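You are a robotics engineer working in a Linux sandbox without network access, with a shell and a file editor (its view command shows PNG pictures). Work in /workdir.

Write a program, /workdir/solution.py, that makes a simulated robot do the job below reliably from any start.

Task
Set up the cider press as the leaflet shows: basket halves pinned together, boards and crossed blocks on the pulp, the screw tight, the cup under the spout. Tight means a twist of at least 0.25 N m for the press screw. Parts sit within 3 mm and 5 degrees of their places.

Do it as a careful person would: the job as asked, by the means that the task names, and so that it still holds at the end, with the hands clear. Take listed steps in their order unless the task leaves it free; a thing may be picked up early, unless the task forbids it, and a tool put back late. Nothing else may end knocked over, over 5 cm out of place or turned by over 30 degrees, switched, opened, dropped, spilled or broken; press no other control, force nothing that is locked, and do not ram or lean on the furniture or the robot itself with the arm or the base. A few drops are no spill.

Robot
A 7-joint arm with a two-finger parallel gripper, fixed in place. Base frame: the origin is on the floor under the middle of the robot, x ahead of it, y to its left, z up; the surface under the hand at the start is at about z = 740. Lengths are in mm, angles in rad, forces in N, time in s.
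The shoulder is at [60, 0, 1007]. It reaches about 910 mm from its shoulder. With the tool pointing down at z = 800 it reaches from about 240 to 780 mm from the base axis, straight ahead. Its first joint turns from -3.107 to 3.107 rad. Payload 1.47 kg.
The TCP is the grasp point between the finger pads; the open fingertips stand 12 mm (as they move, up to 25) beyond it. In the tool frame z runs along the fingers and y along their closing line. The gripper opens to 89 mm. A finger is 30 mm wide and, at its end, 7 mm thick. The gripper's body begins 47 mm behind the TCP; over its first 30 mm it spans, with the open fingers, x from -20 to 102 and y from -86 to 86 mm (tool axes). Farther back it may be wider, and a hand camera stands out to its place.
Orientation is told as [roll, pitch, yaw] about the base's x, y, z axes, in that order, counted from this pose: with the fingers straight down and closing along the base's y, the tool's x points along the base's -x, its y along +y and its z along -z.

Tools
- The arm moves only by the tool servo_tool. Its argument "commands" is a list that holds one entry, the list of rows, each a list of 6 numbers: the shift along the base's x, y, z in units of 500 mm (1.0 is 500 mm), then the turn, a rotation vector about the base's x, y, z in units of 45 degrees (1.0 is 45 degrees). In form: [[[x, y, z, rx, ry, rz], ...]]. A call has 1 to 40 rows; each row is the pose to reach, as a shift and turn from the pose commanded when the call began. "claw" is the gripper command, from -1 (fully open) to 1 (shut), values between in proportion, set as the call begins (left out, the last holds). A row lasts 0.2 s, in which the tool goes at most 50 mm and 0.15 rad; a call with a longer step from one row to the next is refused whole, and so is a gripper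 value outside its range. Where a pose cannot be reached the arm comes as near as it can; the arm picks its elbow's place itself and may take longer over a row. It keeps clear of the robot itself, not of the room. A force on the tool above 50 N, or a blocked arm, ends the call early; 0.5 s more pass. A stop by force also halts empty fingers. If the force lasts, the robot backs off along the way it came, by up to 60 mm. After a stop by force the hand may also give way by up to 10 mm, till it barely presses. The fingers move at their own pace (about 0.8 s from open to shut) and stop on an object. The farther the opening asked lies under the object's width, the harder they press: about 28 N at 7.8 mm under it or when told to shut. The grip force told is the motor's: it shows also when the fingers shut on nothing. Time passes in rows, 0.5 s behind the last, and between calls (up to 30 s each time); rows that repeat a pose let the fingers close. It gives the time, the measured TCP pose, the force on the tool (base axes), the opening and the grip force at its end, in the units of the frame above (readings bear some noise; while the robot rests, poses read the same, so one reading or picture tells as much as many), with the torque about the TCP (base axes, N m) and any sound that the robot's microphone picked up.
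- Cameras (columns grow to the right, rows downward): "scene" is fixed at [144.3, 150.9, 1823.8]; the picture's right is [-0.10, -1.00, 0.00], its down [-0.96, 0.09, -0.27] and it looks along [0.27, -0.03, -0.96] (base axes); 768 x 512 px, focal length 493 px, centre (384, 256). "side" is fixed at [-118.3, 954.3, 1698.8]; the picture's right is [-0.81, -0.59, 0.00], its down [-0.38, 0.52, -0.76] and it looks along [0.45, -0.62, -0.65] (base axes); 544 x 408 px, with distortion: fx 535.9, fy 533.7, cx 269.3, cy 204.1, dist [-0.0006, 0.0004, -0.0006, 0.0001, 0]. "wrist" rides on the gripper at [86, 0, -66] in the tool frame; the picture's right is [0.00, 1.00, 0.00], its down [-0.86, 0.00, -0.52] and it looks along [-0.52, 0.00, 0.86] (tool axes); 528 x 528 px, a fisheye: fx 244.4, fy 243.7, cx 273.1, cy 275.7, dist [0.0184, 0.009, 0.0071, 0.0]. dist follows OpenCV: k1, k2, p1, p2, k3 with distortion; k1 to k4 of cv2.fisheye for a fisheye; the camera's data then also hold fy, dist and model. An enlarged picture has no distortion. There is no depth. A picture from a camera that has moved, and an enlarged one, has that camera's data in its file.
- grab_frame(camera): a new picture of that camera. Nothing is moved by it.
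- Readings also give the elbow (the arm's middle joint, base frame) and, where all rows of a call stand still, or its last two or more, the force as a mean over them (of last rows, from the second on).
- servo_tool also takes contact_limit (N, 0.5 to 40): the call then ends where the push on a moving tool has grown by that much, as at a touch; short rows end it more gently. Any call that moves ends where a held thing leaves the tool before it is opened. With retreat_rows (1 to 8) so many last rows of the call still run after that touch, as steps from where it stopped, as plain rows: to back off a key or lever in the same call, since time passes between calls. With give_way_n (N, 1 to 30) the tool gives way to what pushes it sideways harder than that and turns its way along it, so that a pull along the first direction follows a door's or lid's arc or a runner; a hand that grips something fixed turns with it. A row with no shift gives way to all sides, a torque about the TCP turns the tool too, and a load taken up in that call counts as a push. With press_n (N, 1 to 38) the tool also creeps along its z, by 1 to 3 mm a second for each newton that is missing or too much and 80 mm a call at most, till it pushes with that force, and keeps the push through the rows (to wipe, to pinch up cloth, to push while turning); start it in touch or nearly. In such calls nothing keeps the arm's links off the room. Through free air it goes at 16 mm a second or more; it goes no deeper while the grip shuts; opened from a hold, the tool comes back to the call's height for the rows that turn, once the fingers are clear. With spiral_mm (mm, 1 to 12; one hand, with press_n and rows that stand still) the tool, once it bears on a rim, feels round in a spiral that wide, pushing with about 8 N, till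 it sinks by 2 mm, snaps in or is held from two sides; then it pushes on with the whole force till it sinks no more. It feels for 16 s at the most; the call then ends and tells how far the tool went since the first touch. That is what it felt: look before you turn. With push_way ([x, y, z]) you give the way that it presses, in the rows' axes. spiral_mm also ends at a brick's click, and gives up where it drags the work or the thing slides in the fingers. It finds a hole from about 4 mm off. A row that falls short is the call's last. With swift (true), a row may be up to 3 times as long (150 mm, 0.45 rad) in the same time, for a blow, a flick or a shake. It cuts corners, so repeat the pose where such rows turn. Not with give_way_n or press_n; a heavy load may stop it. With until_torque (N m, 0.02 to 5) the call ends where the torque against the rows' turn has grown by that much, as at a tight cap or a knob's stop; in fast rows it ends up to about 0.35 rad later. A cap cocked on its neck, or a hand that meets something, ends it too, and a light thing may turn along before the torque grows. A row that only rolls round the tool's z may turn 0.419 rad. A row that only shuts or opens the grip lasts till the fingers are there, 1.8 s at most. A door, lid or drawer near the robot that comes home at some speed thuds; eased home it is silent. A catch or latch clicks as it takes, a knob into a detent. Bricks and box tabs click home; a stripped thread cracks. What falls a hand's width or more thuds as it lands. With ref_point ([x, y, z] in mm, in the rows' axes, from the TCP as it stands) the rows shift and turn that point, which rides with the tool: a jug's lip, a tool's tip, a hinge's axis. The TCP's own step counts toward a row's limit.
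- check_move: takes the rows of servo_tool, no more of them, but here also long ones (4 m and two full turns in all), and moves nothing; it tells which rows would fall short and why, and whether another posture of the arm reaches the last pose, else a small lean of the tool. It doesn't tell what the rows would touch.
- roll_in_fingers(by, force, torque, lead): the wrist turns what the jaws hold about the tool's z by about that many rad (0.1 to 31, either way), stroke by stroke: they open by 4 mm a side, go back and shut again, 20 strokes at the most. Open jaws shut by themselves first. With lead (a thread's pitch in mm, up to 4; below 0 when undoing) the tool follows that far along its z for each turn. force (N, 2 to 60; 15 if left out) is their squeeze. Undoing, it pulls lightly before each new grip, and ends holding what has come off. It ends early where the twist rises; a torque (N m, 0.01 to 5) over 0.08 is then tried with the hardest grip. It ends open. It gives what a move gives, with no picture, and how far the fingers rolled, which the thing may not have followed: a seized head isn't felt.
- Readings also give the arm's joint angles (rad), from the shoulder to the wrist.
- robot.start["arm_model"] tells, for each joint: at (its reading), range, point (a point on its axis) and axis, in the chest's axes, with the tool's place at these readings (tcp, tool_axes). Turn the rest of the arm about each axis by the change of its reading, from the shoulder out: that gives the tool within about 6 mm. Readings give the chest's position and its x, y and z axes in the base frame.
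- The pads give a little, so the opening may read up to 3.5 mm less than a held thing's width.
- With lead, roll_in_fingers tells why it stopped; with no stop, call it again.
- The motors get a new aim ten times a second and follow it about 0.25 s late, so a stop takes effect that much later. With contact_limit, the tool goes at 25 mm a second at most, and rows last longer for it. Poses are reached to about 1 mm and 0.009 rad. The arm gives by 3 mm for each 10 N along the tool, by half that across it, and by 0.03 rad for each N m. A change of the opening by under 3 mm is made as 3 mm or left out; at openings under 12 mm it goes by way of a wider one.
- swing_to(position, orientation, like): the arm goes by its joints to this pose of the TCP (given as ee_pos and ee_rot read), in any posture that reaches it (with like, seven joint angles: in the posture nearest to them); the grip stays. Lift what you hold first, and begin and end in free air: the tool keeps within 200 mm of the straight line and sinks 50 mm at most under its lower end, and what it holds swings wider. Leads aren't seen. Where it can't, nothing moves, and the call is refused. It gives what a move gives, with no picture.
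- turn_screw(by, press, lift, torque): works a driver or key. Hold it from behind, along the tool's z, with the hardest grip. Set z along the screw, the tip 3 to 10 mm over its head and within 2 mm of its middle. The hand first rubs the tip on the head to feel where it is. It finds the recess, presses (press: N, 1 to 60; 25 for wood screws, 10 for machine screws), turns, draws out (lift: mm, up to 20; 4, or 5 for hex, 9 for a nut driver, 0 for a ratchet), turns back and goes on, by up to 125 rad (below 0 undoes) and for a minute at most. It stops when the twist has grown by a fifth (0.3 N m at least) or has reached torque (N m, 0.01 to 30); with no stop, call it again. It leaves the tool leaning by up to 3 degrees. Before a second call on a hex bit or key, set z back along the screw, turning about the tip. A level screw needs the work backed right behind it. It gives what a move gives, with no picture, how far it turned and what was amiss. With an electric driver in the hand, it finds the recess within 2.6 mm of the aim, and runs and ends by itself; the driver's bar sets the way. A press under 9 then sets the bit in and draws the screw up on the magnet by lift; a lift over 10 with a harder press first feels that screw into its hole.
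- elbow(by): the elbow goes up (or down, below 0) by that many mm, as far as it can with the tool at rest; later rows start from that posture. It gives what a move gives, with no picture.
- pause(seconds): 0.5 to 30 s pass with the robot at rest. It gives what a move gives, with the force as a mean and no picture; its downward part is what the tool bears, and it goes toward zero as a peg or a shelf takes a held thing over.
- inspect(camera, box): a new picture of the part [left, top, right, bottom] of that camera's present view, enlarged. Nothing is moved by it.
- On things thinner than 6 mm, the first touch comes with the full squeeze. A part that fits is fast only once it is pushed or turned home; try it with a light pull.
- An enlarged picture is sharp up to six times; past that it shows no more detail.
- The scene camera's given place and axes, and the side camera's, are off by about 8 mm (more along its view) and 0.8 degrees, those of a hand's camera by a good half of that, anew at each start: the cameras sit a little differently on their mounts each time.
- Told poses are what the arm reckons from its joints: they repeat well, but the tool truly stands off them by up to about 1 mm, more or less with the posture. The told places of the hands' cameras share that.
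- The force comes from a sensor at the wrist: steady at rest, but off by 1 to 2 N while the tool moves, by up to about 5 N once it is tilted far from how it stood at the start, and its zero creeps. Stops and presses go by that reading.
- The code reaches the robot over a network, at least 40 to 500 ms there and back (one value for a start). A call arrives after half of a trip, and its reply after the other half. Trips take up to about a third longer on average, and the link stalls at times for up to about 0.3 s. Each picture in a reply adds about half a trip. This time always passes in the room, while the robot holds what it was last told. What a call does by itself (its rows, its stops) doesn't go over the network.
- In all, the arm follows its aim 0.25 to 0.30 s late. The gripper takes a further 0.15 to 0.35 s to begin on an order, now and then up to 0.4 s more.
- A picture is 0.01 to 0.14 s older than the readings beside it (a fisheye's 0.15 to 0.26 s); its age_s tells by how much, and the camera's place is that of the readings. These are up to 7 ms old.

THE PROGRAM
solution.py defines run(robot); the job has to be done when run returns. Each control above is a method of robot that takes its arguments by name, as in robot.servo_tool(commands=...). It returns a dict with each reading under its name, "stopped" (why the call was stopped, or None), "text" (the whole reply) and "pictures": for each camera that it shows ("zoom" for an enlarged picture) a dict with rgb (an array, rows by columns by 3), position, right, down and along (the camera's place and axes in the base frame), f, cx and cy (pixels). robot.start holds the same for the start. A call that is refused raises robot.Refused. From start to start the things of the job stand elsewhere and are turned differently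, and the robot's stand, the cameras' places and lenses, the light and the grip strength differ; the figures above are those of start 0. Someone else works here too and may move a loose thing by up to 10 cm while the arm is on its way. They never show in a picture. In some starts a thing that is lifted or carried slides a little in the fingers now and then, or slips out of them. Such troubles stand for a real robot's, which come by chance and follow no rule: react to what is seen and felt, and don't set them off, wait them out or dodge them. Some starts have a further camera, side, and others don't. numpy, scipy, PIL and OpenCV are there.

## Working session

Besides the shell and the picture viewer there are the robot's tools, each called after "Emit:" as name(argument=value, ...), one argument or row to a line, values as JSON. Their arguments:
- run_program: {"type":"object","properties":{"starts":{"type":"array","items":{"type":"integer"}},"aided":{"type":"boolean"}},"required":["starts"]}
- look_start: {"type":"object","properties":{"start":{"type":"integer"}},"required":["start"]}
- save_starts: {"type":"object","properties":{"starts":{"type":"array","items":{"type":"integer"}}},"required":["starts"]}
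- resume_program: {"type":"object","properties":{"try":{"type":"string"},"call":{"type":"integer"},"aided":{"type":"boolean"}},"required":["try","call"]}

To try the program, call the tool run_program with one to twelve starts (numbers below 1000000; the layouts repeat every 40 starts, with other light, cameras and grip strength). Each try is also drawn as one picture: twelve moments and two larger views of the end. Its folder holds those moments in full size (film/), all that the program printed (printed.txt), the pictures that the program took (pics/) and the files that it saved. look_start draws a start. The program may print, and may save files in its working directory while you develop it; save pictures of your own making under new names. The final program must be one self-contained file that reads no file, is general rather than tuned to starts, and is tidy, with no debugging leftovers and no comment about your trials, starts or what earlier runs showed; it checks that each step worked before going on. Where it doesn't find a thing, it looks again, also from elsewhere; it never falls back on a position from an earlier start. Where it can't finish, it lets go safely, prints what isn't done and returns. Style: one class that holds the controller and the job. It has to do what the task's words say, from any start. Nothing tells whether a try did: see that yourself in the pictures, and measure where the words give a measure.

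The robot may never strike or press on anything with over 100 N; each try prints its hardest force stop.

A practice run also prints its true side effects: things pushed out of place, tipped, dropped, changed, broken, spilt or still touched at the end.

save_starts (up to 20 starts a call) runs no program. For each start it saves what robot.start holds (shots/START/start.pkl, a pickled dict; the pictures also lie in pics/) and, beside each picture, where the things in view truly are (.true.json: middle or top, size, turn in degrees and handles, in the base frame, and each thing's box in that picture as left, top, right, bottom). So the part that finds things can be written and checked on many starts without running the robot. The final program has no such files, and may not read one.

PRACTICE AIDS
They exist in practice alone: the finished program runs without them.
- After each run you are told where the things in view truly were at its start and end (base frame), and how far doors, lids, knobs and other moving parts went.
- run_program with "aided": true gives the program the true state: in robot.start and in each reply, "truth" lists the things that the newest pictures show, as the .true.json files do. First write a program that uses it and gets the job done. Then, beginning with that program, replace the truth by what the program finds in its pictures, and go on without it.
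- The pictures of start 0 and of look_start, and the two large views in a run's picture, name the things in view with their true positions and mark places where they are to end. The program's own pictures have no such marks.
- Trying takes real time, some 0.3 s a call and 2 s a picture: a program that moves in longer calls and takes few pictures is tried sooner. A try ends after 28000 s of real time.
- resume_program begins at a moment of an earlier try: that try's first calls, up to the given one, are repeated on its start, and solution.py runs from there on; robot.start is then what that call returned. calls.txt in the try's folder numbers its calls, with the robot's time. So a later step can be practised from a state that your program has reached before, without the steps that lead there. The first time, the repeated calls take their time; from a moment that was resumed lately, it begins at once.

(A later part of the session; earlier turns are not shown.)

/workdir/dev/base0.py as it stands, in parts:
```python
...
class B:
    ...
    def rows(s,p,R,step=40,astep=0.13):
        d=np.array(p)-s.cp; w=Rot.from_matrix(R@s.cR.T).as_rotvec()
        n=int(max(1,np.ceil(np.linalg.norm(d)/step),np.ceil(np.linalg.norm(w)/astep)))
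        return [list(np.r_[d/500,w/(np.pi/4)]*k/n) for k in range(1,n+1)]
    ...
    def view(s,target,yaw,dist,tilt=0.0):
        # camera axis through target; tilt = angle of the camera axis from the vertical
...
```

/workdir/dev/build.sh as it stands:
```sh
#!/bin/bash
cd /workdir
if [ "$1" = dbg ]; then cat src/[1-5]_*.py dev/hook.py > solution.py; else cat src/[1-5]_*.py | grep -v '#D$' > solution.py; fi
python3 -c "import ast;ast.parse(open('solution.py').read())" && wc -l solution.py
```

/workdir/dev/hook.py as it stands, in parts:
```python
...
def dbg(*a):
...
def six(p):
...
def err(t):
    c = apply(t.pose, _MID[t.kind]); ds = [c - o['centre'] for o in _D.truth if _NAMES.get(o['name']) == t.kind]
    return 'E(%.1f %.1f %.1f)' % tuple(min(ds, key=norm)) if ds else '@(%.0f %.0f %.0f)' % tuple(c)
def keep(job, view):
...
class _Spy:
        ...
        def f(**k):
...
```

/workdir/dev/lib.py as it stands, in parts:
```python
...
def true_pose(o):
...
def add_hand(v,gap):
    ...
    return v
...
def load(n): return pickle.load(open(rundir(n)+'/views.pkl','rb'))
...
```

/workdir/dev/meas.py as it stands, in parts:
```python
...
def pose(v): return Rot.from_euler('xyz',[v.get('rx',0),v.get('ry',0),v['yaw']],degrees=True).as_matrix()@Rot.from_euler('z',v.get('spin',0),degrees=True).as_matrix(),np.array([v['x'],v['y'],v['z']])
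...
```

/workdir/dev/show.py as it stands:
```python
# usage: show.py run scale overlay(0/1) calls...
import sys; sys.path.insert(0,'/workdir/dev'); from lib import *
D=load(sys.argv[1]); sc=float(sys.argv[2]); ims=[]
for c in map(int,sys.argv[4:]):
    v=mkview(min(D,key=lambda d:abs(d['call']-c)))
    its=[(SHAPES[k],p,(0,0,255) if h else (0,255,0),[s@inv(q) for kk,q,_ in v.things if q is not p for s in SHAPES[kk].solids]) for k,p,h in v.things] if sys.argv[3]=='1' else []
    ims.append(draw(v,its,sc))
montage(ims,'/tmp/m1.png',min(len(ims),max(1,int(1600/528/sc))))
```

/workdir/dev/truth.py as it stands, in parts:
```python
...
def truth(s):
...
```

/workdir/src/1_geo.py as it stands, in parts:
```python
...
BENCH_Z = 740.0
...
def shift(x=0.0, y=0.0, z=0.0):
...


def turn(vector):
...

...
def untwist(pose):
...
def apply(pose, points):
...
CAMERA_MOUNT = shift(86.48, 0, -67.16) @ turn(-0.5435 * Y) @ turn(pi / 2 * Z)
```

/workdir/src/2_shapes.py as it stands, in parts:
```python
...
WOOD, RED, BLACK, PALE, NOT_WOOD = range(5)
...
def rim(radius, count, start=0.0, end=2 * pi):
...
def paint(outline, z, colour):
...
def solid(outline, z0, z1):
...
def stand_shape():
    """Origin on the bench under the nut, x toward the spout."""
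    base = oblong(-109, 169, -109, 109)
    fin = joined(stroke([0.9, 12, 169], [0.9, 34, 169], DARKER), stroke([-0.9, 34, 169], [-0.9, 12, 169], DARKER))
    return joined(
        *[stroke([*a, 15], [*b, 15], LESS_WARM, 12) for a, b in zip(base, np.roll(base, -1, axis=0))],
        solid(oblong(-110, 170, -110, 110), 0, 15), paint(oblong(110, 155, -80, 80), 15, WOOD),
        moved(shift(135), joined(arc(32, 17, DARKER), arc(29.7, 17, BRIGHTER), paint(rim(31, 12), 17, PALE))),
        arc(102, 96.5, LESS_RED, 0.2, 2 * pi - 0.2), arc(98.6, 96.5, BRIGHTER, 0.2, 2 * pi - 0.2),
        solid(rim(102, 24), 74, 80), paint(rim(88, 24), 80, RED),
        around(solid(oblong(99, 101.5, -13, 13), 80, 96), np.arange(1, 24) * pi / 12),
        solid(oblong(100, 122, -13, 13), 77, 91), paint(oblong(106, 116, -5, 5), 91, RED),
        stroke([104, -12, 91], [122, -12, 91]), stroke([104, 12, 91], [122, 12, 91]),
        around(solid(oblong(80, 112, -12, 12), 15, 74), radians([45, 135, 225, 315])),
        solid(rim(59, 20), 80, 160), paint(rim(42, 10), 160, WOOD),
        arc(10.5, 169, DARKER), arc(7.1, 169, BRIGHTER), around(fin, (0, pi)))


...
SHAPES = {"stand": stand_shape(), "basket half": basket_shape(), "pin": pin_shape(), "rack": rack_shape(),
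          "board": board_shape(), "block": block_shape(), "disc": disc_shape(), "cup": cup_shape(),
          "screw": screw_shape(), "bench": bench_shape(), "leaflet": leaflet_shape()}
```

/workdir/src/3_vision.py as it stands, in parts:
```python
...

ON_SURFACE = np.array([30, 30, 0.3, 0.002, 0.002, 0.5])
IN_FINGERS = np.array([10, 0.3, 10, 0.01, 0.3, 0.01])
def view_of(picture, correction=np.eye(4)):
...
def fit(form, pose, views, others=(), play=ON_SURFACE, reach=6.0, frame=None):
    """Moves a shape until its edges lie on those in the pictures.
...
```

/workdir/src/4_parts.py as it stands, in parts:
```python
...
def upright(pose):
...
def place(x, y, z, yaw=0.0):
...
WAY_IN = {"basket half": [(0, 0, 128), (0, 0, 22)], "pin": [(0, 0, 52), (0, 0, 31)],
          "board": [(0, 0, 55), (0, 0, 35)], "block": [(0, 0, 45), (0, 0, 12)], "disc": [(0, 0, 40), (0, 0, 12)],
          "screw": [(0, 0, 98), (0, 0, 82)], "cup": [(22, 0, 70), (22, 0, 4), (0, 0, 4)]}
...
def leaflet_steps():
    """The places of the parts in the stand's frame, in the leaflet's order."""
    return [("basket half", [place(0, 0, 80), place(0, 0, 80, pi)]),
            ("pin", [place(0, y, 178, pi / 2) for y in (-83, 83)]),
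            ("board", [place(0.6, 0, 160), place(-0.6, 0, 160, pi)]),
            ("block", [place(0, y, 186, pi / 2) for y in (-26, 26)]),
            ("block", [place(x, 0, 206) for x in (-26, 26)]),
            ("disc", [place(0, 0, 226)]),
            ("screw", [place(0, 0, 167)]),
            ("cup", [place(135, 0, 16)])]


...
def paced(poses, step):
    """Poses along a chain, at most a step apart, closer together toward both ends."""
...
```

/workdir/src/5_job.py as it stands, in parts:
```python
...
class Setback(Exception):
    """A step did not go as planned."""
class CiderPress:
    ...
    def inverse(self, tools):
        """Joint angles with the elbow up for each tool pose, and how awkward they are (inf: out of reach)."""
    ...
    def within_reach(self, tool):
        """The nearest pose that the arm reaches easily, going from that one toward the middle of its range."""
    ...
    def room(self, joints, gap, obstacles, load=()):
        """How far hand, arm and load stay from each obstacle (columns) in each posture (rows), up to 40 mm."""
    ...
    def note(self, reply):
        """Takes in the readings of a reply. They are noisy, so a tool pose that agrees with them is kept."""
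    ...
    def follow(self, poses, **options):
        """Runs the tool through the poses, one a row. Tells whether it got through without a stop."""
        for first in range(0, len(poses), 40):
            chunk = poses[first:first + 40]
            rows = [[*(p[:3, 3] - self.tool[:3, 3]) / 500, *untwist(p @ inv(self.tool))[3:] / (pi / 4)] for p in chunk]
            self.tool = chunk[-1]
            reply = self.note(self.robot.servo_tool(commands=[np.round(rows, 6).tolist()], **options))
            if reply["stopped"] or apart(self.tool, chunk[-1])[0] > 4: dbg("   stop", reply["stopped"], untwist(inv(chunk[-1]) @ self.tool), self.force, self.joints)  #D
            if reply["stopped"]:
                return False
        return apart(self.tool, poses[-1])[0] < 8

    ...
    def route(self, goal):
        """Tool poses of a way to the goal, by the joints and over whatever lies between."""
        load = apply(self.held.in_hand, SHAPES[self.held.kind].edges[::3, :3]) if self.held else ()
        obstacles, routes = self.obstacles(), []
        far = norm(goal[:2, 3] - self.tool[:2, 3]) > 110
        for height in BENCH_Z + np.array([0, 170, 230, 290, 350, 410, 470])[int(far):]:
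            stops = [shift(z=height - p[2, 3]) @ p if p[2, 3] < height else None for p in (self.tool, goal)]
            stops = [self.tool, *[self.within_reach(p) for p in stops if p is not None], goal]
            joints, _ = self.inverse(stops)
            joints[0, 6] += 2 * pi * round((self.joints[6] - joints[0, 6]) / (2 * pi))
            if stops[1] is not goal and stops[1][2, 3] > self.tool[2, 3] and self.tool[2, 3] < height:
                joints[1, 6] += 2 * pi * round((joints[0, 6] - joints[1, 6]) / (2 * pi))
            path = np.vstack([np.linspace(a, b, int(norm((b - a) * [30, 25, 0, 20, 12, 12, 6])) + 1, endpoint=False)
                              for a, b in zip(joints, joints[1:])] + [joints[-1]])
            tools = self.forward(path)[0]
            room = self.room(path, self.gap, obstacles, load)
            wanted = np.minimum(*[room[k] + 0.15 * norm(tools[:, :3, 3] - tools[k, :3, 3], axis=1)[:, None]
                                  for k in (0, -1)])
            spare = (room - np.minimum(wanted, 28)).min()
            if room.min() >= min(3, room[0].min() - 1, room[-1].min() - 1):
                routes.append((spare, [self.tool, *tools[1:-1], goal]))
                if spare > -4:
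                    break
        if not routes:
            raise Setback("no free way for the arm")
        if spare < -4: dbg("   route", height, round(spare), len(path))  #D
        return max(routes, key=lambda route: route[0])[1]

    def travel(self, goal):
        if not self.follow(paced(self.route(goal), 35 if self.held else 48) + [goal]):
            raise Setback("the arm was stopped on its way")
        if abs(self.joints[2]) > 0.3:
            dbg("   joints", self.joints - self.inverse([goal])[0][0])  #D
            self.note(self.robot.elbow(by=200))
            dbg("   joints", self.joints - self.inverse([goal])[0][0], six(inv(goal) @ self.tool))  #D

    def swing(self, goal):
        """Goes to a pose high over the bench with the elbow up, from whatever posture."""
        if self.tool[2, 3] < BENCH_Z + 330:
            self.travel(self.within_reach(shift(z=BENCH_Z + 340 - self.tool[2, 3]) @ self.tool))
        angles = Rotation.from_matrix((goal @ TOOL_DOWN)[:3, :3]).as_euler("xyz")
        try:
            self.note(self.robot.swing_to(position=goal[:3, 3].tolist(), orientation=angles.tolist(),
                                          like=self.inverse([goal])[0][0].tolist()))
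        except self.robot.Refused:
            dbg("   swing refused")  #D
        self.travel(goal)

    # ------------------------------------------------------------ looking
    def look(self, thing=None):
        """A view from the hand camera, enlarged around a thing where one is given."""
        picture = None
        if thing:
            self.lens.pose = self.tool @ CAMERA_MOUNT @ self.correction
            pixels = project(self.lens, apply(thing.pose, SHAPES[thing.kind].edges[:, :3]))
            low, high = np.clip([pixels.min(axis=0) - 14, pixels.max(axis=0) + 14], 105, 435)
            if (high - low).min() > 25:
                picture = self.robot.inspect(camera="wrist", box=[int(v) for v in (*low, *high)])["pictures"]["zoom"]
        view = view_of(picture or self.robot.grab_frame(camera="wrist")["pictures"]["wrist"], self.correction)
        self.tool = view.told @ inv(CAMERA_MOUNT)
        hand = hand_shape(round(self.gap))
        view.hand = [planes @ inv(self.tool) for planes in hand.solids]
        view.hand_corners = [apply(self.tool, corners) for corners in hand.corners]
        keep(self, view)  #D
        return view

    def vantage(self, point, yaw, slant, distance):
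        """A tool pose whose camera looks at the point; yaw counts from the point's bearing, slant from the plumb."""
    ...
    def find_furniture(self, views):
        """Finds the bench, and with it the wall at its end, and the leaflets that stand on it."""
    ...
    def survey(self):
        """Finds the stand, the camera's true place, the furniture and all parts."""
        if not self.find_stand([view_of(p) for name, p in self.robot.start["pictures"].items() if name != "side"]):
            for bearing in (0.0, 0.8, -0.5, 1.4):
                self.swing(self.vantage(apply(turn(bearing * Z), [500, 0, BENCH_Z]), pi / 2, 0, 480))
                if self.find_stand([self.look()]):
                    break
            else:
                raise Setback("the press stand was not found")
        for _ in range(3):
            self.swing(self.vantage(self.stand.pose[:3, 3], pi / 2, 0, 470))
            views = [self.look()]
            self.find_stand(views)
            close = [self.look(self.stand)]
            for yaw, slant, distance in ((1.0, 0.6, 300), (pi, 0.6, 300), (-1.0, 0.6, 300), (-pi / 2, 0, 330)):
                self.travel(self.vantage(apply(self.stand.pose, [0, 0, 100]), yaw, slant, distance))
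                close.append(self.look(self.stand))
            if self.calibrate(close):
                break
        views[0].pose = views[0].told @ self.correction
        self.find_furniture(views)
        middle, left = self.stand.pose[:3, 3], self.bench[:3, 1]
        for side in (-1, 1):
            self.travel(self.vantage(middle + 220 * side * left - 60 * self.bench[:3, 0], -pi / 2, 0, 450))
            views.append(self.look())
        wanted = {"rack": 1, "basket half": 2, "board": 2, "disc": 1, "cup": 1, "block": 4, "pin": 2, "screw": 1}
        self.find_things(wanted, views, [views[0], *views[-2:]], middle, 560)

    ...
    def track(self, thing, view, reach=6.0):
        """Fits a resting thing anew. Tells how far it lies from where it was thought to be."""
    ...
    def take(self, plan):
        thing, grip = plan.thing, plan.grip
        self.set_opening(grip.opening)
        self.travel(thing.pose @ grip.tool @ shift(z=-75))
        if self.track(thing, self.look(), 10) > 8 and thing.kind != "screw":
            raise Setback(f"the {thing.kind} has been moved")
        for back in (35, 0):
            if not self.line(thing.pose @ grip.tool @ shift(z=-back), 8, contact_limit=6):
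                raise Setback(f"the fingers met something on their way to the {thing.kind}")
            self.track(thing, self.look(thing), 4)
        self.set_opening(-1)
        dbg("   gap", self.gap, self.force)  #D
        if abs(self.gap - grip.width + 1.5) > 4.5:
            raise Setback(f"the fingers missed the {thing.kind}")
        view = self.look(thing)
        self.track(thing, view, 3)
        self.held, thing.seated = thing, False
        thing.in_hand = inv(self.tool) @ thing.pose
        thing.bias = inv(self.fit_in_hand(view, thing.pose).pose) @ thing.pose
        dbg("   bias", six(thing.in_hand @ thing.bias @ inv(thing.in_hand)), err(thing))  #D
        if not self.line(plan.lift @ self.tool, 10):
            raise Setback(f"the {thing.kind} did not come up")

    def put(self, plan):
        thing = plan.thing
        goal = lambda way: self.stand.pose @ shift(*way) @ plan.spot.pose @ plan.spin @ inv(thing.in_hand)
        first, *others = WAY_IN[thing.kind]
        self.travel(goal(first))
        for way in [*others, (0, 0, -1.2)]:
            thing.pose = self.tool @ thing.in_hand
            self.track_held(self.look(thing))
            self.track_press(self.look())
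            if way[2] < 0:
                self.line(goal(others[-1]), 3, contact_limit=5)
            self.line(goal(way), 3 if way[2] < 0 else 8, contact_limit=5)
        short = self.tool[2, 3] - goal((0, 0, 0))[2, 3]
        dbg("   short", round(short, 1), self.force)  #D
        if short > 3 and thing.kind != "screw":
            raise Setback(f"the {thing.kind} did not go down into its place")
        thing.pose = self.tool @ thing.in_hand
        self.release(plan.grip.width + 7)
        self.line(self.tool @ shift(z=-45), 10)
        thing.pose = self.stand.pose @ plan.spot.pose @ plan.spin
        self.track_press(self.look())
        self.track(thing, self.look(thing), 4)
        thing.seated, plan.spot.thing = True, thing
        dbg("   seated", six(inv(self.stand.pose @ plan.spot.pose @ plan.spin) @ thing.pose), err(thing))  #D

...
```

View /tmp/m1.png

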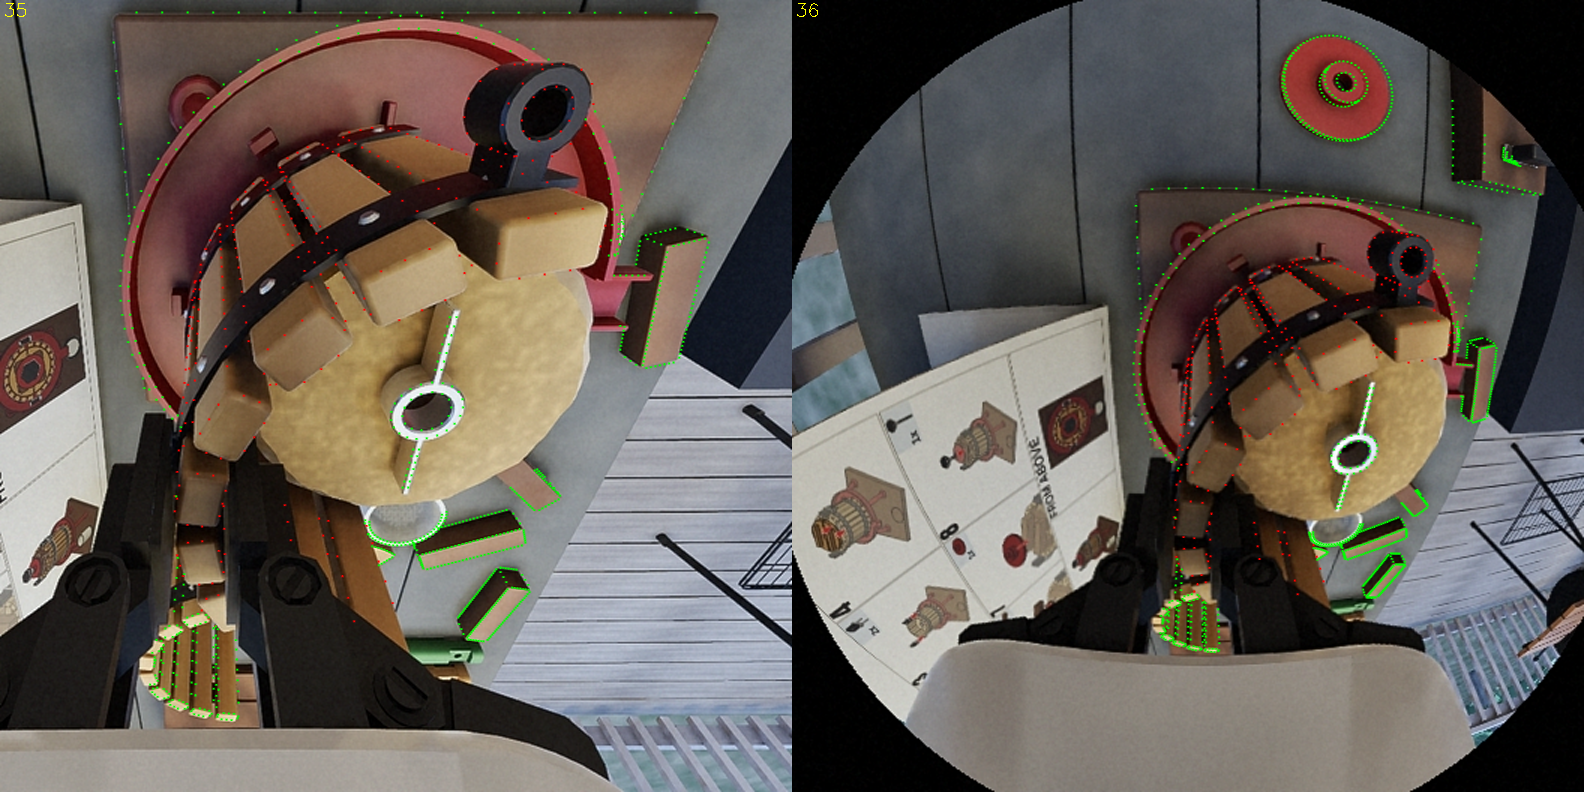

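View /workdir/runs/008_start0/film.png

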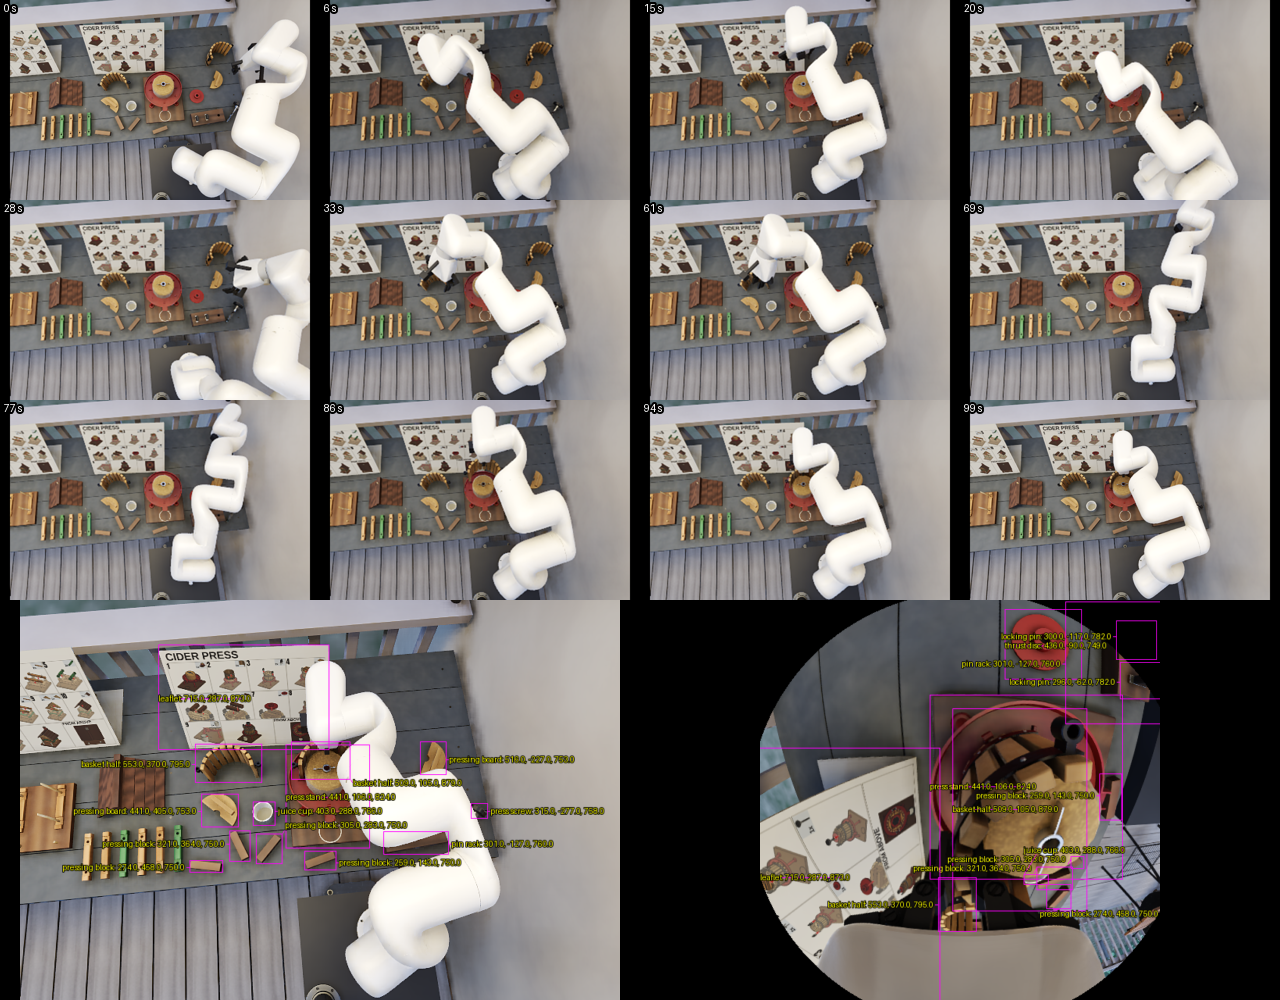

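```bash
cd /workdir && python3 - <<'E'
s=open('src/5_job.py').read()
s=s.replace('''        if abs(self.joints[2]) > 0.3:
            dbg("   joints", self.joints - self.inverse([goal])[0][0])  #D
            self.note(self.robot.elbow(by=200))
            dbg("   joints", self.joints - self.inverse([goal])[0][0], six(inv(goal) @ self.tool))  #D
''','')
s=s.replace("routes.append((spare, [self.tool, *tools[1:-1], goal]))","routes.append((spare, [self.tool, *tools[1:-1], goal], room.min(axis=1)))")
s=s.replace("return max(routes, key=lambda route: route[0])[1]","return max(routes, key=lambda route: route[0])[1:]")
s=s.replace('''        if not self.follow(paced(self.route(goal), 35 if self.held else 48) + [goal]):
            raise Setback("the arm was stopped on its way")
''','''        tools, room = self.route(goal)
        airy = np.flatnonzero(room[1:-1] > 39) + 1
        legs = [tools]
        if abs(self.joints[2]) > 0.3 and len(airy) and not self.held:
            legs = [tools[:airy[0] + 1], tools[airy[0]:]]
        for leg in legs:
            if leg is not legs[0]:
                self.swing(leg[0])
            if not self.follow(paced(leg, 35 if self.held else 48) + leg[-1:]):
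                raise Setback("the arm was stopped on its way")
        if abs(self.joints[2]) > 0.6: dbg("   joints", self.joints - self.inverse([goal])[0][0])  #D
''')
s=s.replace('''        """Goes to a pose high over the bench with the elbow up, from whatever posture."""
        if self.tool[2, 3] < BENCH_Z + 330:
            self.travel(self.within_reach(shift(z=BENCH_Z + 340 - self.tool[2, 3]) @ self.tool))
''','''        """Brings the elbow back up, which drifts aside in the course of the rows."""
''')
s=s.replace('''            dbg("   swing refused")  #D
        self.travel(goal)
''','''            dbg("   swing refused")  #D
            pass
''')
s=s.replace("self.swing(self.vantage(","self.travel(self.vantage(")
s=s.replace("if short > 3 and","if short > 8 and")
s=s.replace("        self.track(thing, self.look(thing), 4)\n        thing.seated","        thing.pose = shift(z=short) @ thing.pose\n        self.track(thing, self.look(thing), 4)\n        thing.seated")
s=s.replace('''dbg("   stop", reply["stopped"], untwist(inv(chunk[-1]) @ self.tool), self.force, self.joints)''','''dbg("   stop", str(reply["stopped"])[:50], "of", len(rows), six(inv(chunk[-1]) @ self.tool), self.force)''')
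open('src/5_job.py','w').write(s)
s=open('dev/hook.py').read()
s=s.replace("'E(%.1f %.1f %.1f)' % tuple(min(ds, key=norm)) if ds","'E(%.1f %.1f %.1f) z%.1f' % (*min(ds, key=norm), t.pose[2,3]-740) if ds")
open('dev/hook.py','w').write(s)
E
dev/build.sh dbg
```

```text
1163 solution.py
```

Emit:
run_program(
  starts=[0],
  aided=true,
)

```text
start 0: the program ran to its end; ended at 160 s after 70 calls; force stops 0; side effects: none; picture: runs/009_start0/film.png
truly, at the start (base frame, mm): press stand middle [441.0, 106.0, 824.0], turned -90.0 degrees; basket half middle [553.0, 370.0, 795.0], turned -90.0 degrees; pressing board middle [441.0, 405.0, 753.0], turned -133.0 degrees; basket half middle [679.0, -233.0, 795.0], turned -64.0 degrees; pressing board middle [516.0, -227.0, 753.0], turned 152.0 degrees; pressing block middle [259.0, 143.0, 750.0], turned -165.0 degrees; pressing block middle [305.0, 283.0, 750.0], turned -133.0 degrees; pressing block middle [321.0, 364.0, 750.0], turned -67.0 degrees; pressing block middle [274.0, 458.0, 750.0], turned -12.0 degrees; thrust disc middle [436.0, -90.0, 749.0], turned -27.0 degrees; locking pin middle [296.0, -62.0, 782.0], turned -86.0 degrees; locking pin middle [300.0, -117.0, 782.0], turned -86.0 degrees; juice cup middle [403.0, 288.0, 766.0], turned -169.0 degrees; press screw middle [315.0, -277.0, 758.0], turned 84.0 degrees; pin rack middle [301.0, -127.0, 760.0], turned -86.0 degrees
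truly, at the end (base frame, mm): press stand middle [441.0, 106.0, 824.0], turned -90.0 degrees; basket half middle [432.0, 107.0, 879.0], turned 90.0 degrees; pressing board middle [441.0, 405.0, 753.0], turned -133.0 degrees; basket half middle [508.0, 104.0, 879.0], turned -90.0 degrees; pressing board middle [516.0, -227.0, 753.0], turned 152.0 degrees; pressing block middle [259.0, 143.0, 750.0], turned -165.0 degrees; pressing block middle [305.0, 283.0, 750.0], turned -133.0 degrees; pressing block middle [321.0, 364.0, 750.0], turned -67.0 degrees; pressing block middle [274.0, 458.0, 750.0], turned -12.0 degrees; thrust disc middle [436.0, -90.0, 749.0], turned -27.0 degrees; locking pin middle [296.0, -62.0, 782.0], turned -86.0 degrees; locking pin middle [300.0, -117.0, 782.0], turned -86.0 degrees; juice cup middle [403.0, 288.0, 766.0], turned -169.0 degrees; press screw middle [315.0, -277.0, 758.0], turned 84.0 degrees; pin rack middle [301.0, -127.0, 760.0], turned -86.0 degrees; leaflet middle [715.0, 287.0, 873.0], turned -93.0 degrees
EXC Setback('no grip for the pin')
```

```bash
cd /workdir && cat runs/009_start0/dbg.txt | cut -c1-160 | grep -v "found\|track" | head -170
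```

```text
  0 stand 0.93
  1    joints [-0.62 -0.01  0.6   0.    0.01 -0.01 -0.01]
  2 stand 0.72
 13 calibration [ 3.16 -0.72 -5.64] [-1.11  3.6   1.46] [0.95 0.87 0.92 0.88 0.98] [0.44 0.46 0.34 0.67 0.4 ]
 13 bench 0.37 [ 219.41 -362.41  736.59    0.     -0.      0.  ] leaflet 0.93 [389.78 442.1    0.67  -0.01   0.    -0.05]
 21 plan basket half [2.85 1.91 2.75 1.91]
 21    grip [66.7 -0.0 108.9 | 0.0 -0.0 90.0] 23
 31    gap 13.2 [-0.5 -0.1  0.4]
 32    bias [0.0 0.0 -0.2 | 0.0 0.1 -0.0] E(-0.3 -0.2 -0.8) z-0.8
 34    joints [ 0.71  0.01 -0.72  0.    0.03 -0.   -0.02]
 35    held 0.79 0.8 345 [0.0 -0.0 -0.2 | -0.1 -0.2 -0.0] 13.2
 36    press 0.59 191 [-1.0 0.7 0.3 | 0.0 0.0 -0.1]
 38    held 0.73 0.85 346 [0.2 -0.0 -0.1 | 0.0 -0.1 0.2] 13.2
 39    press 0.67 229 [0.4 -0.3 -0.3 | -0.0 -0.1 0.3]
 41    stop stopped in row 11: the force on the tool changed b of 13 [0.1 -0.4 -5.9 | -0.2 0.1 0.3] [-0.6  0.2  0.5]
 41    short 4.7 [-0.6  0.2  0.5]
 44    press 0.75 258 [-0.3 -0.1 0.1 | 0.0 0.1 -0.1]
 45    seated [-1.0 -0.6 4.4 | 0.0 0.1 -0.1] E(0.2 -0.3 -0.6) z83.5
 45 plan basket half [2.75]
 45    grip [62.6 -23.3 111.9 | 9.5 -12.9 71.9] 23
 55    gap 13.2 [-0.3  0.   0.5]
 56    bias [-0.1 0.1 -0.0 | 0.1 0.1 -0.0] E(-0.0 -0.2 -0.9) z-0.8
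 60    held 0.75 0.88 347 [0.2 -0.1 0.1 | -0.1 -0.0 0.1] 13.2
 61    press 0.82 500 [1.6 -0.2 0.1 | -0.1 -0.1 -0.2]
 63    held 0.71 0.86 334 [0.1 -0.1 0.0 | -0.1 -0.0 0.1] 13.2
 64    press 0.78 551 [-0.5 -0.1 -0.2 | 0.0 -0.0 0.1]
 66    stop stopped in row 11: the force on the tool changed b of 13 [-0.4 -0.2 -5.1 | 0.0 -0.1 0.1] [-0.2 -0.1  0.8]
 66    short 3.8 [-0.2 -0.1  0.8]
 69    press 0.78 608 [0.1 0.0 -0.2 | 0.0 -0.0 0.0]
 70    seated [0.2 -0.2 4.0 | 0.1 0.0 -0.0] E(-0.8 -1.8 -1.1) z82.8
 70 plan pin [inf inf inf inf]
 70 Traceback (most recent call last):
  File "solution.py", line 1159, in debug_run
    try: job.run()
         ~~~~~~~^^
  File "solution.py", line 1119, in run
    self.install(kind, spots)
    ~~~~~~~~~~~~^^^^^^^^^^^^^
  File "solution.py", line 1111, in install
    raise Setback(f"no grip for the {kind}")
<run_path>.Setback: no grip for the pin

 70 END time 158.8 real 111 cpu 33
```

```bash
cd /workdir && python3 - <<'E'
s=open('src/2_shapes.py').read()
s=s.replace("solid(rim(102, 24), 74, 80), paint(rim(88, 24), 80, RED)","solid(rim(102, 24), 76, 84), paint(rim(88, 24), 84, RED)")
open('src/2_shapes.py','w').write(s)
s=open('src/3_vision.py').read()
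s=s.replace("ON_SURFACE = np.array([30, 30, 0.3, 0.002, 0.002, 0.5])","ON_SURFACE = np.array([30, 30, 0.02, 5e-5, 5e-5, 0.5])")
open('src/3_vision.py','w').write(s)
s=open('src/4_parts.py').read()
s=s.replace("place(0, 0, 80), place(0, 0, 80, pi)","place(0, 0, 84), place(0, 0, 84, pi)").replace("place(0, y, 178,","place(0, y, 182,")
s=s.replace('"board": [(0, 0, 55), (0, 0, 35)]','"board": [(0, 0, 58), (0, 0, 38)]')
open('src/4_parts.py','w').write(s)
s=open('src/5_job.py').read()
s=s.replace("        thing.pose = shift(z=short) @ thing.pose\n","        thing.pose = shift(z=short * (short > 2)) @ thing.pose\n")
open('src/5_job.py','w').write(s)
E
dev/build.sh dbg
```

```text
1163 solution.py
```

Emit:
run_program(
  starts=[0],
  aided=true,
)

```text
start 0: the program ran to its end; ended at 165 s after 71 calls; force stops 0; side effects: none; picture: runs/010_start0/film.png
truly, at the start (base frame, mm): press stand middle [441.0, 106.0, 824.0], turned -90.0 degrees; basket half middle [553.0, 370.0, 795.0], turned -90.0 degrees; pressing board middle [441.0, 405.0, 753.0], turned -133.0 degrees; basket half middle [679.0, -233.0, 795.0], turned -64.0 degrees; pressing board middle [516.0, -227.0, 753.0], turned 152.0 degrees; pressing block middle [259.0, 143.0, 750.0], turned -165.0 degrees; pressing block middle [305.0, 283.0, 750.0], turned -133.0 degrees; pressing block middle [321.0, 364.0, 750.0], turned -67.0 degrees; pressing block middle [274.0, 458.0, 750.0], turned -12.0 degrees; thrust disc middle [436.0, -90.0, 749.0], turned -27.0 degrees; locking pin middle [296.0, -62.0, 782.0], turned -86.0 degrees; locking pin middle [300.0, -117.0, 782.0], turned -86.0 degrees; juice cup middle [403.0, 288.0, 766.0], turned -169.0 degrees; press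 screw middle [315.0, -277.0, 758.0], turned 84.0 degrees; pin rack middle [301.0, -127.0, 760.0], turned -86.0 degrees
truly, at the end (base frame, mm): press stand middle [441.0, 106.0, 824.0], turned -90.0 degrees; basket half middle [432.0, 107.0, 879.0], turned 90.0 degrees; pressing board middle [441.0, 405.0, 753.0], turned -133.0 degrees; basket half middle [508.0, 105.0, 879.0], turned -90.0 degrees; pressing board middle [516.0, -227.0, 753.0], turned 152.0 degrees; pressing block middle [259.0, 143.0, 750.0], turned -165.0 degrees; pressing block middle [305.0, 283.0, 750.0], turned -133.0 degrees; pressing block middle [321.0, 364.0, 750.0], turned -67.0 degrees; pressing block middle [274.0, 458.0, 750.0], turned -12.0 degrees; thrust disc middle [436.0, -90.0, 749.0], turned -27.0 degrees; locking pin middle [296.0, -62.0, 782.0], turned -86.0 degrees; locking pin middle [300.0, -117.0, 782.0], turned -86.0 degrees; juice cup middle [403.0, 288.0, 766.0], turned -169.0 degrees; press screw middle [315.0, -277.0, 758.0], turned 84.0 degrees; pin rack middle [301.0, -127.0, 760.0], turned -86.0 degrees
EXC Setback('the pin is not where it was')
```

```bash
cd /workdir && cat runs/010_start0/dbg.txt | cut -c1-160 | grep -v "found\|track\|press\|held" | tail -n +5 | head -170
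```

```text
 13 bench 0.38 [ 218.67 -360.7   739.99    0.     -0.     -0.  ] leaflet 0.94 [390.04 441.02   0.    -0.     0.    -0.05]
 19 plan basket half [2.17 1.27 2.09 1.27]
 19    grip [66.7 -0.0 108.9 | 0.0 -0.0 90.0] 23
 27    gap 13.2 [0.2 0.1 0.4]
 28    bias [-0.1 0.1 -0.1 | 0.2 0.2 -0.1] E(0.1 0.1 0.0) z0.0
 37    short -1.2 [0.  0.5 2.1]
 41    seated [-1.0 0.1 -0.0 | 0.0 -0.0 -0.0] E(0.2 -0.5 -0.0) z84.0
 41 plan basket half [2.08]
 41    grip [62.6 -23.3 111.9 | 9.5 -12.9 71.9] 23
 51    gap 13.2 [-0.1  0.1  0.4]
 52    bias [-0.1 0.2 -0.1 | 0.3 0.0 -0.1] E(0.3 0.8 0.0) z0.0
 62    short 0.3 [-0.3  0.3  0.9]
 66    seated [-0.1 -0.5 -0.0 | 0.0 0.0 0.0] E(-0.3 -1.4 -0.0) z84.0
 66 plan pin [3.65 3.65  inf  inf]
 66    grip [0.0 13.3 44.0 | -23.5 -23.5 -87.8] 22
 71 Traceback (most recent call last):
  File "solution.py", line 1159, in debug_run
    try: job.run()
         ~~~~~~~^^
  File "solution.py", line 1119, in run
    self.install(kind, spots)
    ~~~~~~~~~~~~^^^^^^^^^^^^^
  File "solution.py", line 1113, in install
    self.take(plan)
    ~~~~~~~~~^^^^^^
  File "solution.py", line 1060, in take
    ~~~~~~~~~~^^^^^^^^^^^^^^^^^^^^^^^^^^^^
    raise Setback(f"the {thing.kind} is not where it was")
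<run_path>.Setback: the pin is not where it was

 71 END time 164.6 real 125 cpu 34
```

```bash
cd /workdir && grep "track pin\|found pin" runs/010_start0/dbg.txt; python3 dev/show.py 10 1.5 1 69 71
```

```text
 19 found pin [0.64 0.61] ['E(-1.9 -1.1 0.0) z40.0', 'E(-2.4 -0.5 0.0) z40.0']
 69    track pin 0.83 0.82 138 [-0.1 0.1 -0.0 | -0.0 -0.0 0.6]
 71    track pin 0.86 0.35 130 [1.0 -1.5 0.0 | 0.0 -0.0 1.3]
```

View /tmp/m1.png

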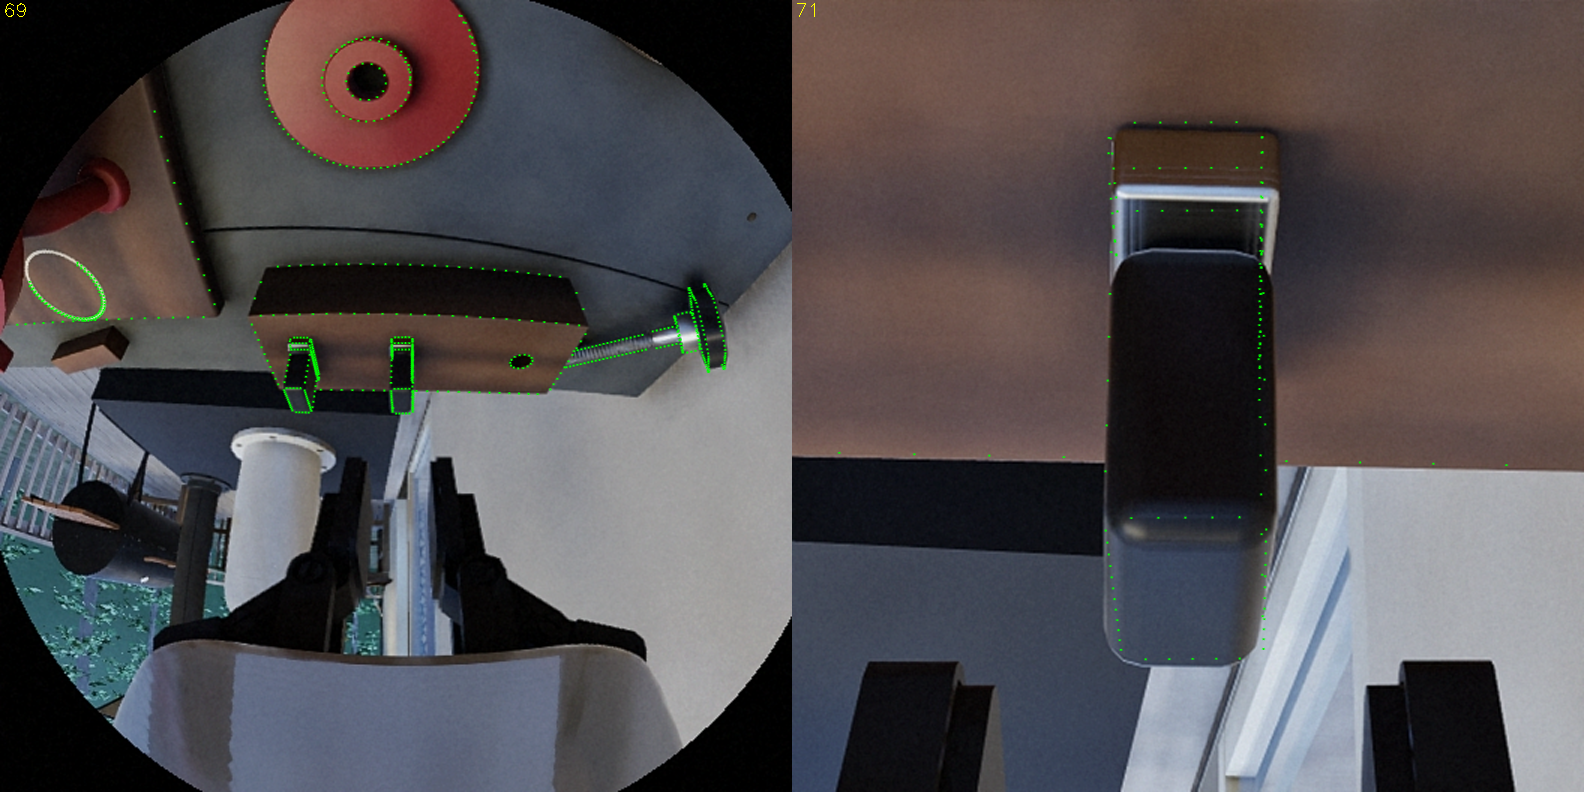

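```bash
cd /workdir && python3 - <<'E'
s=open('src/5_job.py').read()
s=s.replace('''        self.tool = view.told @ inv(CAMERA_MOUNT)
''','''        if picture:
            view.grey = self.lens.grey
        self.lens.grey = view.grey
        self.tool = view.told @ inv(CAMERA_MOUNT)
''')
open('src/5_job.py','w').write(s)
E
cat > dev/world.py <<'E'
# true worlds of the 40 layouts for offline planning (furniture and lying screws from the scene picture)
import sys; sys.path.insert(0,'/workdir/dev'); import lib; from lib import *
lib.VERBOSE=False
W={}
for s in range(40):
    st=pickle.load(open(f'/workdir/shots/{s}/start.pkl','rb')); job=CiderPress(Record(start=st))
    T=[(o,*true_pose(o)) for o in truth(s) if o['name'] in NAMES]
    S=[p for o,k,p in T if k=='stand'][0]; S[2,3]=740
    v=view_of(st['pictures']['scene'])
    for it in range(3):
        fs=[(p,fit(SHAPES[k],p,[v],reach=20/(1+2*it))) for o,k,p in T if k in('stand','basket half','rack','disc','board','block')]
        fs=[(p,f) for p,f in fs if f.quality>.45]
        a=np.array([f.pose[:2,3] for p,f in fs]); b=np.array([p[:2,3] for p,f in fs]); ok=norm(a-b-np.median(a-b,axis=0),axis=1)<14; a,b=a[ok],b[ok]
        za,zb=(a-a.mean(0))@[1,1j],(b-b.mean(0))@[1,1j]; m=(zb*za.conj()).sum()/(abs(za)**2).sum()
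        c=v.pose[:3,3].copy(); v.pose=shift(*b.mean(0))@turn(np.angle(m)*Z)@shift(*-a.mean(0))@v.pose; v.pose[2,3]+=(abs(m)-1)*1080
    job.stand=Record(kind='stand',pose=S,seated=True); job.find_furniture([v])
    things=[]
    for o,k,p in T:
        if k=='stand': continue
        if k=='screw' and o['tilt']>20:
            c=np.array(o['centre']); st_=[shift(*c)@turn(a*Z)@turn(radians(o['tilt'])*Y)@shift(z=-61.5) for a in np.arange(0,2*pi,.15)]
            w=add_hand(view_of(st['pictures']['wrist']),89)
            p=max(st_,key=lambda q:fit(SHAPES[k],q,[v],reach=4).quality+fit(SHAPES[k],q,[w],reach=8).quality)
        things.append((k,p))
    W[s]=dict(stand=S,things=things,furniture=job.furniture,bench=getattr(job,'bench',None))
    sc=[p for k,p in things if k=='screw']; B=W[s]['bench']
    print(s,len(things),len(job.furniture),six(B) if B is not None else None,'screw in bench',(apply(inv(B)@sc[0],[[0,0,0],[0,0,115]])[:,:2].round().ravel() if sc and B is not None and not upright(sc[0]) else ''))
pickle.dump(W,open('/workdir/dev/worlds.pkl','wb'))
E
python3 dev/world.py
```

```text
0 14 5 [224.3 -372.4 740.0 | -0.0 -0.0 0.3] screw in bench [ 41. 128. 135.  66.]
1 14 5 [564.7 -110.8 740.0 | 0.0 -0.0 45.2] screw in bench 
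2 13 5 [269.8 -532.8 740.0 | -0.0 0.0 -0.2] screw in bench [ 26. 457.  66. 562.]
3 14 5 [446.3 6.6 740.0 | -0.0 -0.0 44.9] screw in bench 
4 13 5 [357.3 -370.1 740.0 | 0.0 0.0 -0.2] screw in bench 
5 14 5 [408.8 -422.7 740.0 | 0.0 0.0 0.3] screw in bench 
6 14 5 [320.1 -409.2 740.0 | 0.0 -0.0 0.1] screw in bench [138.  53.  26.  69.]
7 14 5 [370.5 -422.4 740.0 | 0.0 -0.0 0.0] screw in bench [296. 376. 369. 287.]
8 13 5 [654.7 56.9 740.0 | 0.0 0.0 44.7] screw in bench [ 29. 112. -65.  50.]
9 13 5 [561.1 -37.0 740.0 | -0.0 -0.0 45.0] screw in bench 
10 14 5 [514.6 7.4 740.0 | 0.0 0.0 45.0] screw in bench [140. 136. 129.  24.]
11 14 5 [219.5 -413.8 740.0 | -0.0 -0.0 0.0] screw in bench [ 41. 111. 124.  36.]
12 14 5 [600.4 0.5 740.0 | 0.0 -0.0 45.5] screw in bench 
13 14 5 [552.4 104.5 740.0 | 0.0 -0.0 45.3] screw in bench [-89. 124. -50.  17.]
14 14 5 [549.7 -99.4 740.0 | 0.0 -0.0 45.0] screw in bench [-42. 364.  66. 344.]
15 13 5 [515.4 -63.9 740.0 | 0.0 -0.0 45.0] screw in bench [259.  81. 148. 101.]
16 14 5 [445.4 8.0 740.0 | 0.0 0.0 45.1] screw in bench [404. 332. 409. 220.]
17 14 5 [587.0 -64.2 740.0 | 0.0 -0.0 44.9] screw in bench [178.   8.  78.  60.]
18 14 5 [317.6 -277.1 740.0 | 0.0 -0.0 -0.4] screw in bench [125.  55.  13.  70.]
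19 14 5 [481.0 -29.5 740.0 | 0.0 -0.0 44.6] screw in bench 
20 14 5 [650.9 71.4 740.0 | -0.0 -0.0 45.1] screw in bench [-41. 460. -69. 351.]
21 14 5 [83.4 -375.7 740.0 | -0.0 0.0 -0.0] screw in bench [395. 244. 340. 146.]
22 13 5 [217.5 -425.2 740.0 | 0.0 -0.0 -0.4] screw in bench [321. 162. 209. 177.]
23 13 5 [496.3 32.4 740.0 | 0.0 -0.0 45.4] screw in bench [ 35. 126. 114.  46.]
24 13 5 [219.8 -459.7 740.0 | -0.0 -0.0 -0.1] screw in bench [ 28. 126. 112.  51.]
25 13 5 [269.8 -272.3 740.0 | -0.0 -0.0 -0.0] screw in bench 
26 14 5 [218.2 -359.1 740.0 | -0.0 -0.0 -0.0] screw in bench [129.  -6.  46.  69.]
27 13 5 [601.7 -9.9 740.0 | -0.0 0.0 45.0] screw in bench [ 55. 149. 109.  50.]
28 14 5 [419.0 33.3 740.0 | -0.0 -0.0 44.9] screw in bench 
29 14 5 [459.5 -10.3 740.0 | 0.0 -0.0 45.0] screw in bench [ 75. 510.  48. 401.]
30 13 5 [454.2 -3.3 740.0 | 0.0 -0.0 44.6] screw in bench [ -1. 108. 106.  72.]
31 13 5 [223.8 -324.7 740.0 | -0.0 0.0 -0.1] screw in bench 
32 14 5 [274.0 -362.8 740.0 | 0.0 -0.0 0.0] screw in bench 
33 14 5 [217.5 -358.7 740.0 | 0.0 -0.0 -0.5] screw in bench 
34 14 5 [444.0 6.6 740.0 | 0.0 -0.0 45.1] screw in bench [ 98. 329.  45. 428.]
35 13 5 [225.7 -376.8 740.0 | 0.0 0.0 0.6] screw in bench 
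36 14 5 [270.0 -409.2 740.0 | 0.0 -0.0 -0.3] screw in bench [127.  62.  19.  93.]
37 14 5 [269.7 -257.6 740.0 | 0.0 -0.0 -0.0] screw in bench [ 35. 114. 107.  27.]
38 14 5 [362.9 -366.1 740.0 | -0.0 -0.0 0.6] screw in bench [-77. 457. -52. 348.]
39 14 5 [219.3 -359.0 740.0 | 0.0 -0.0 0.0] screw in bench [126. 434.  12. 416.]
```

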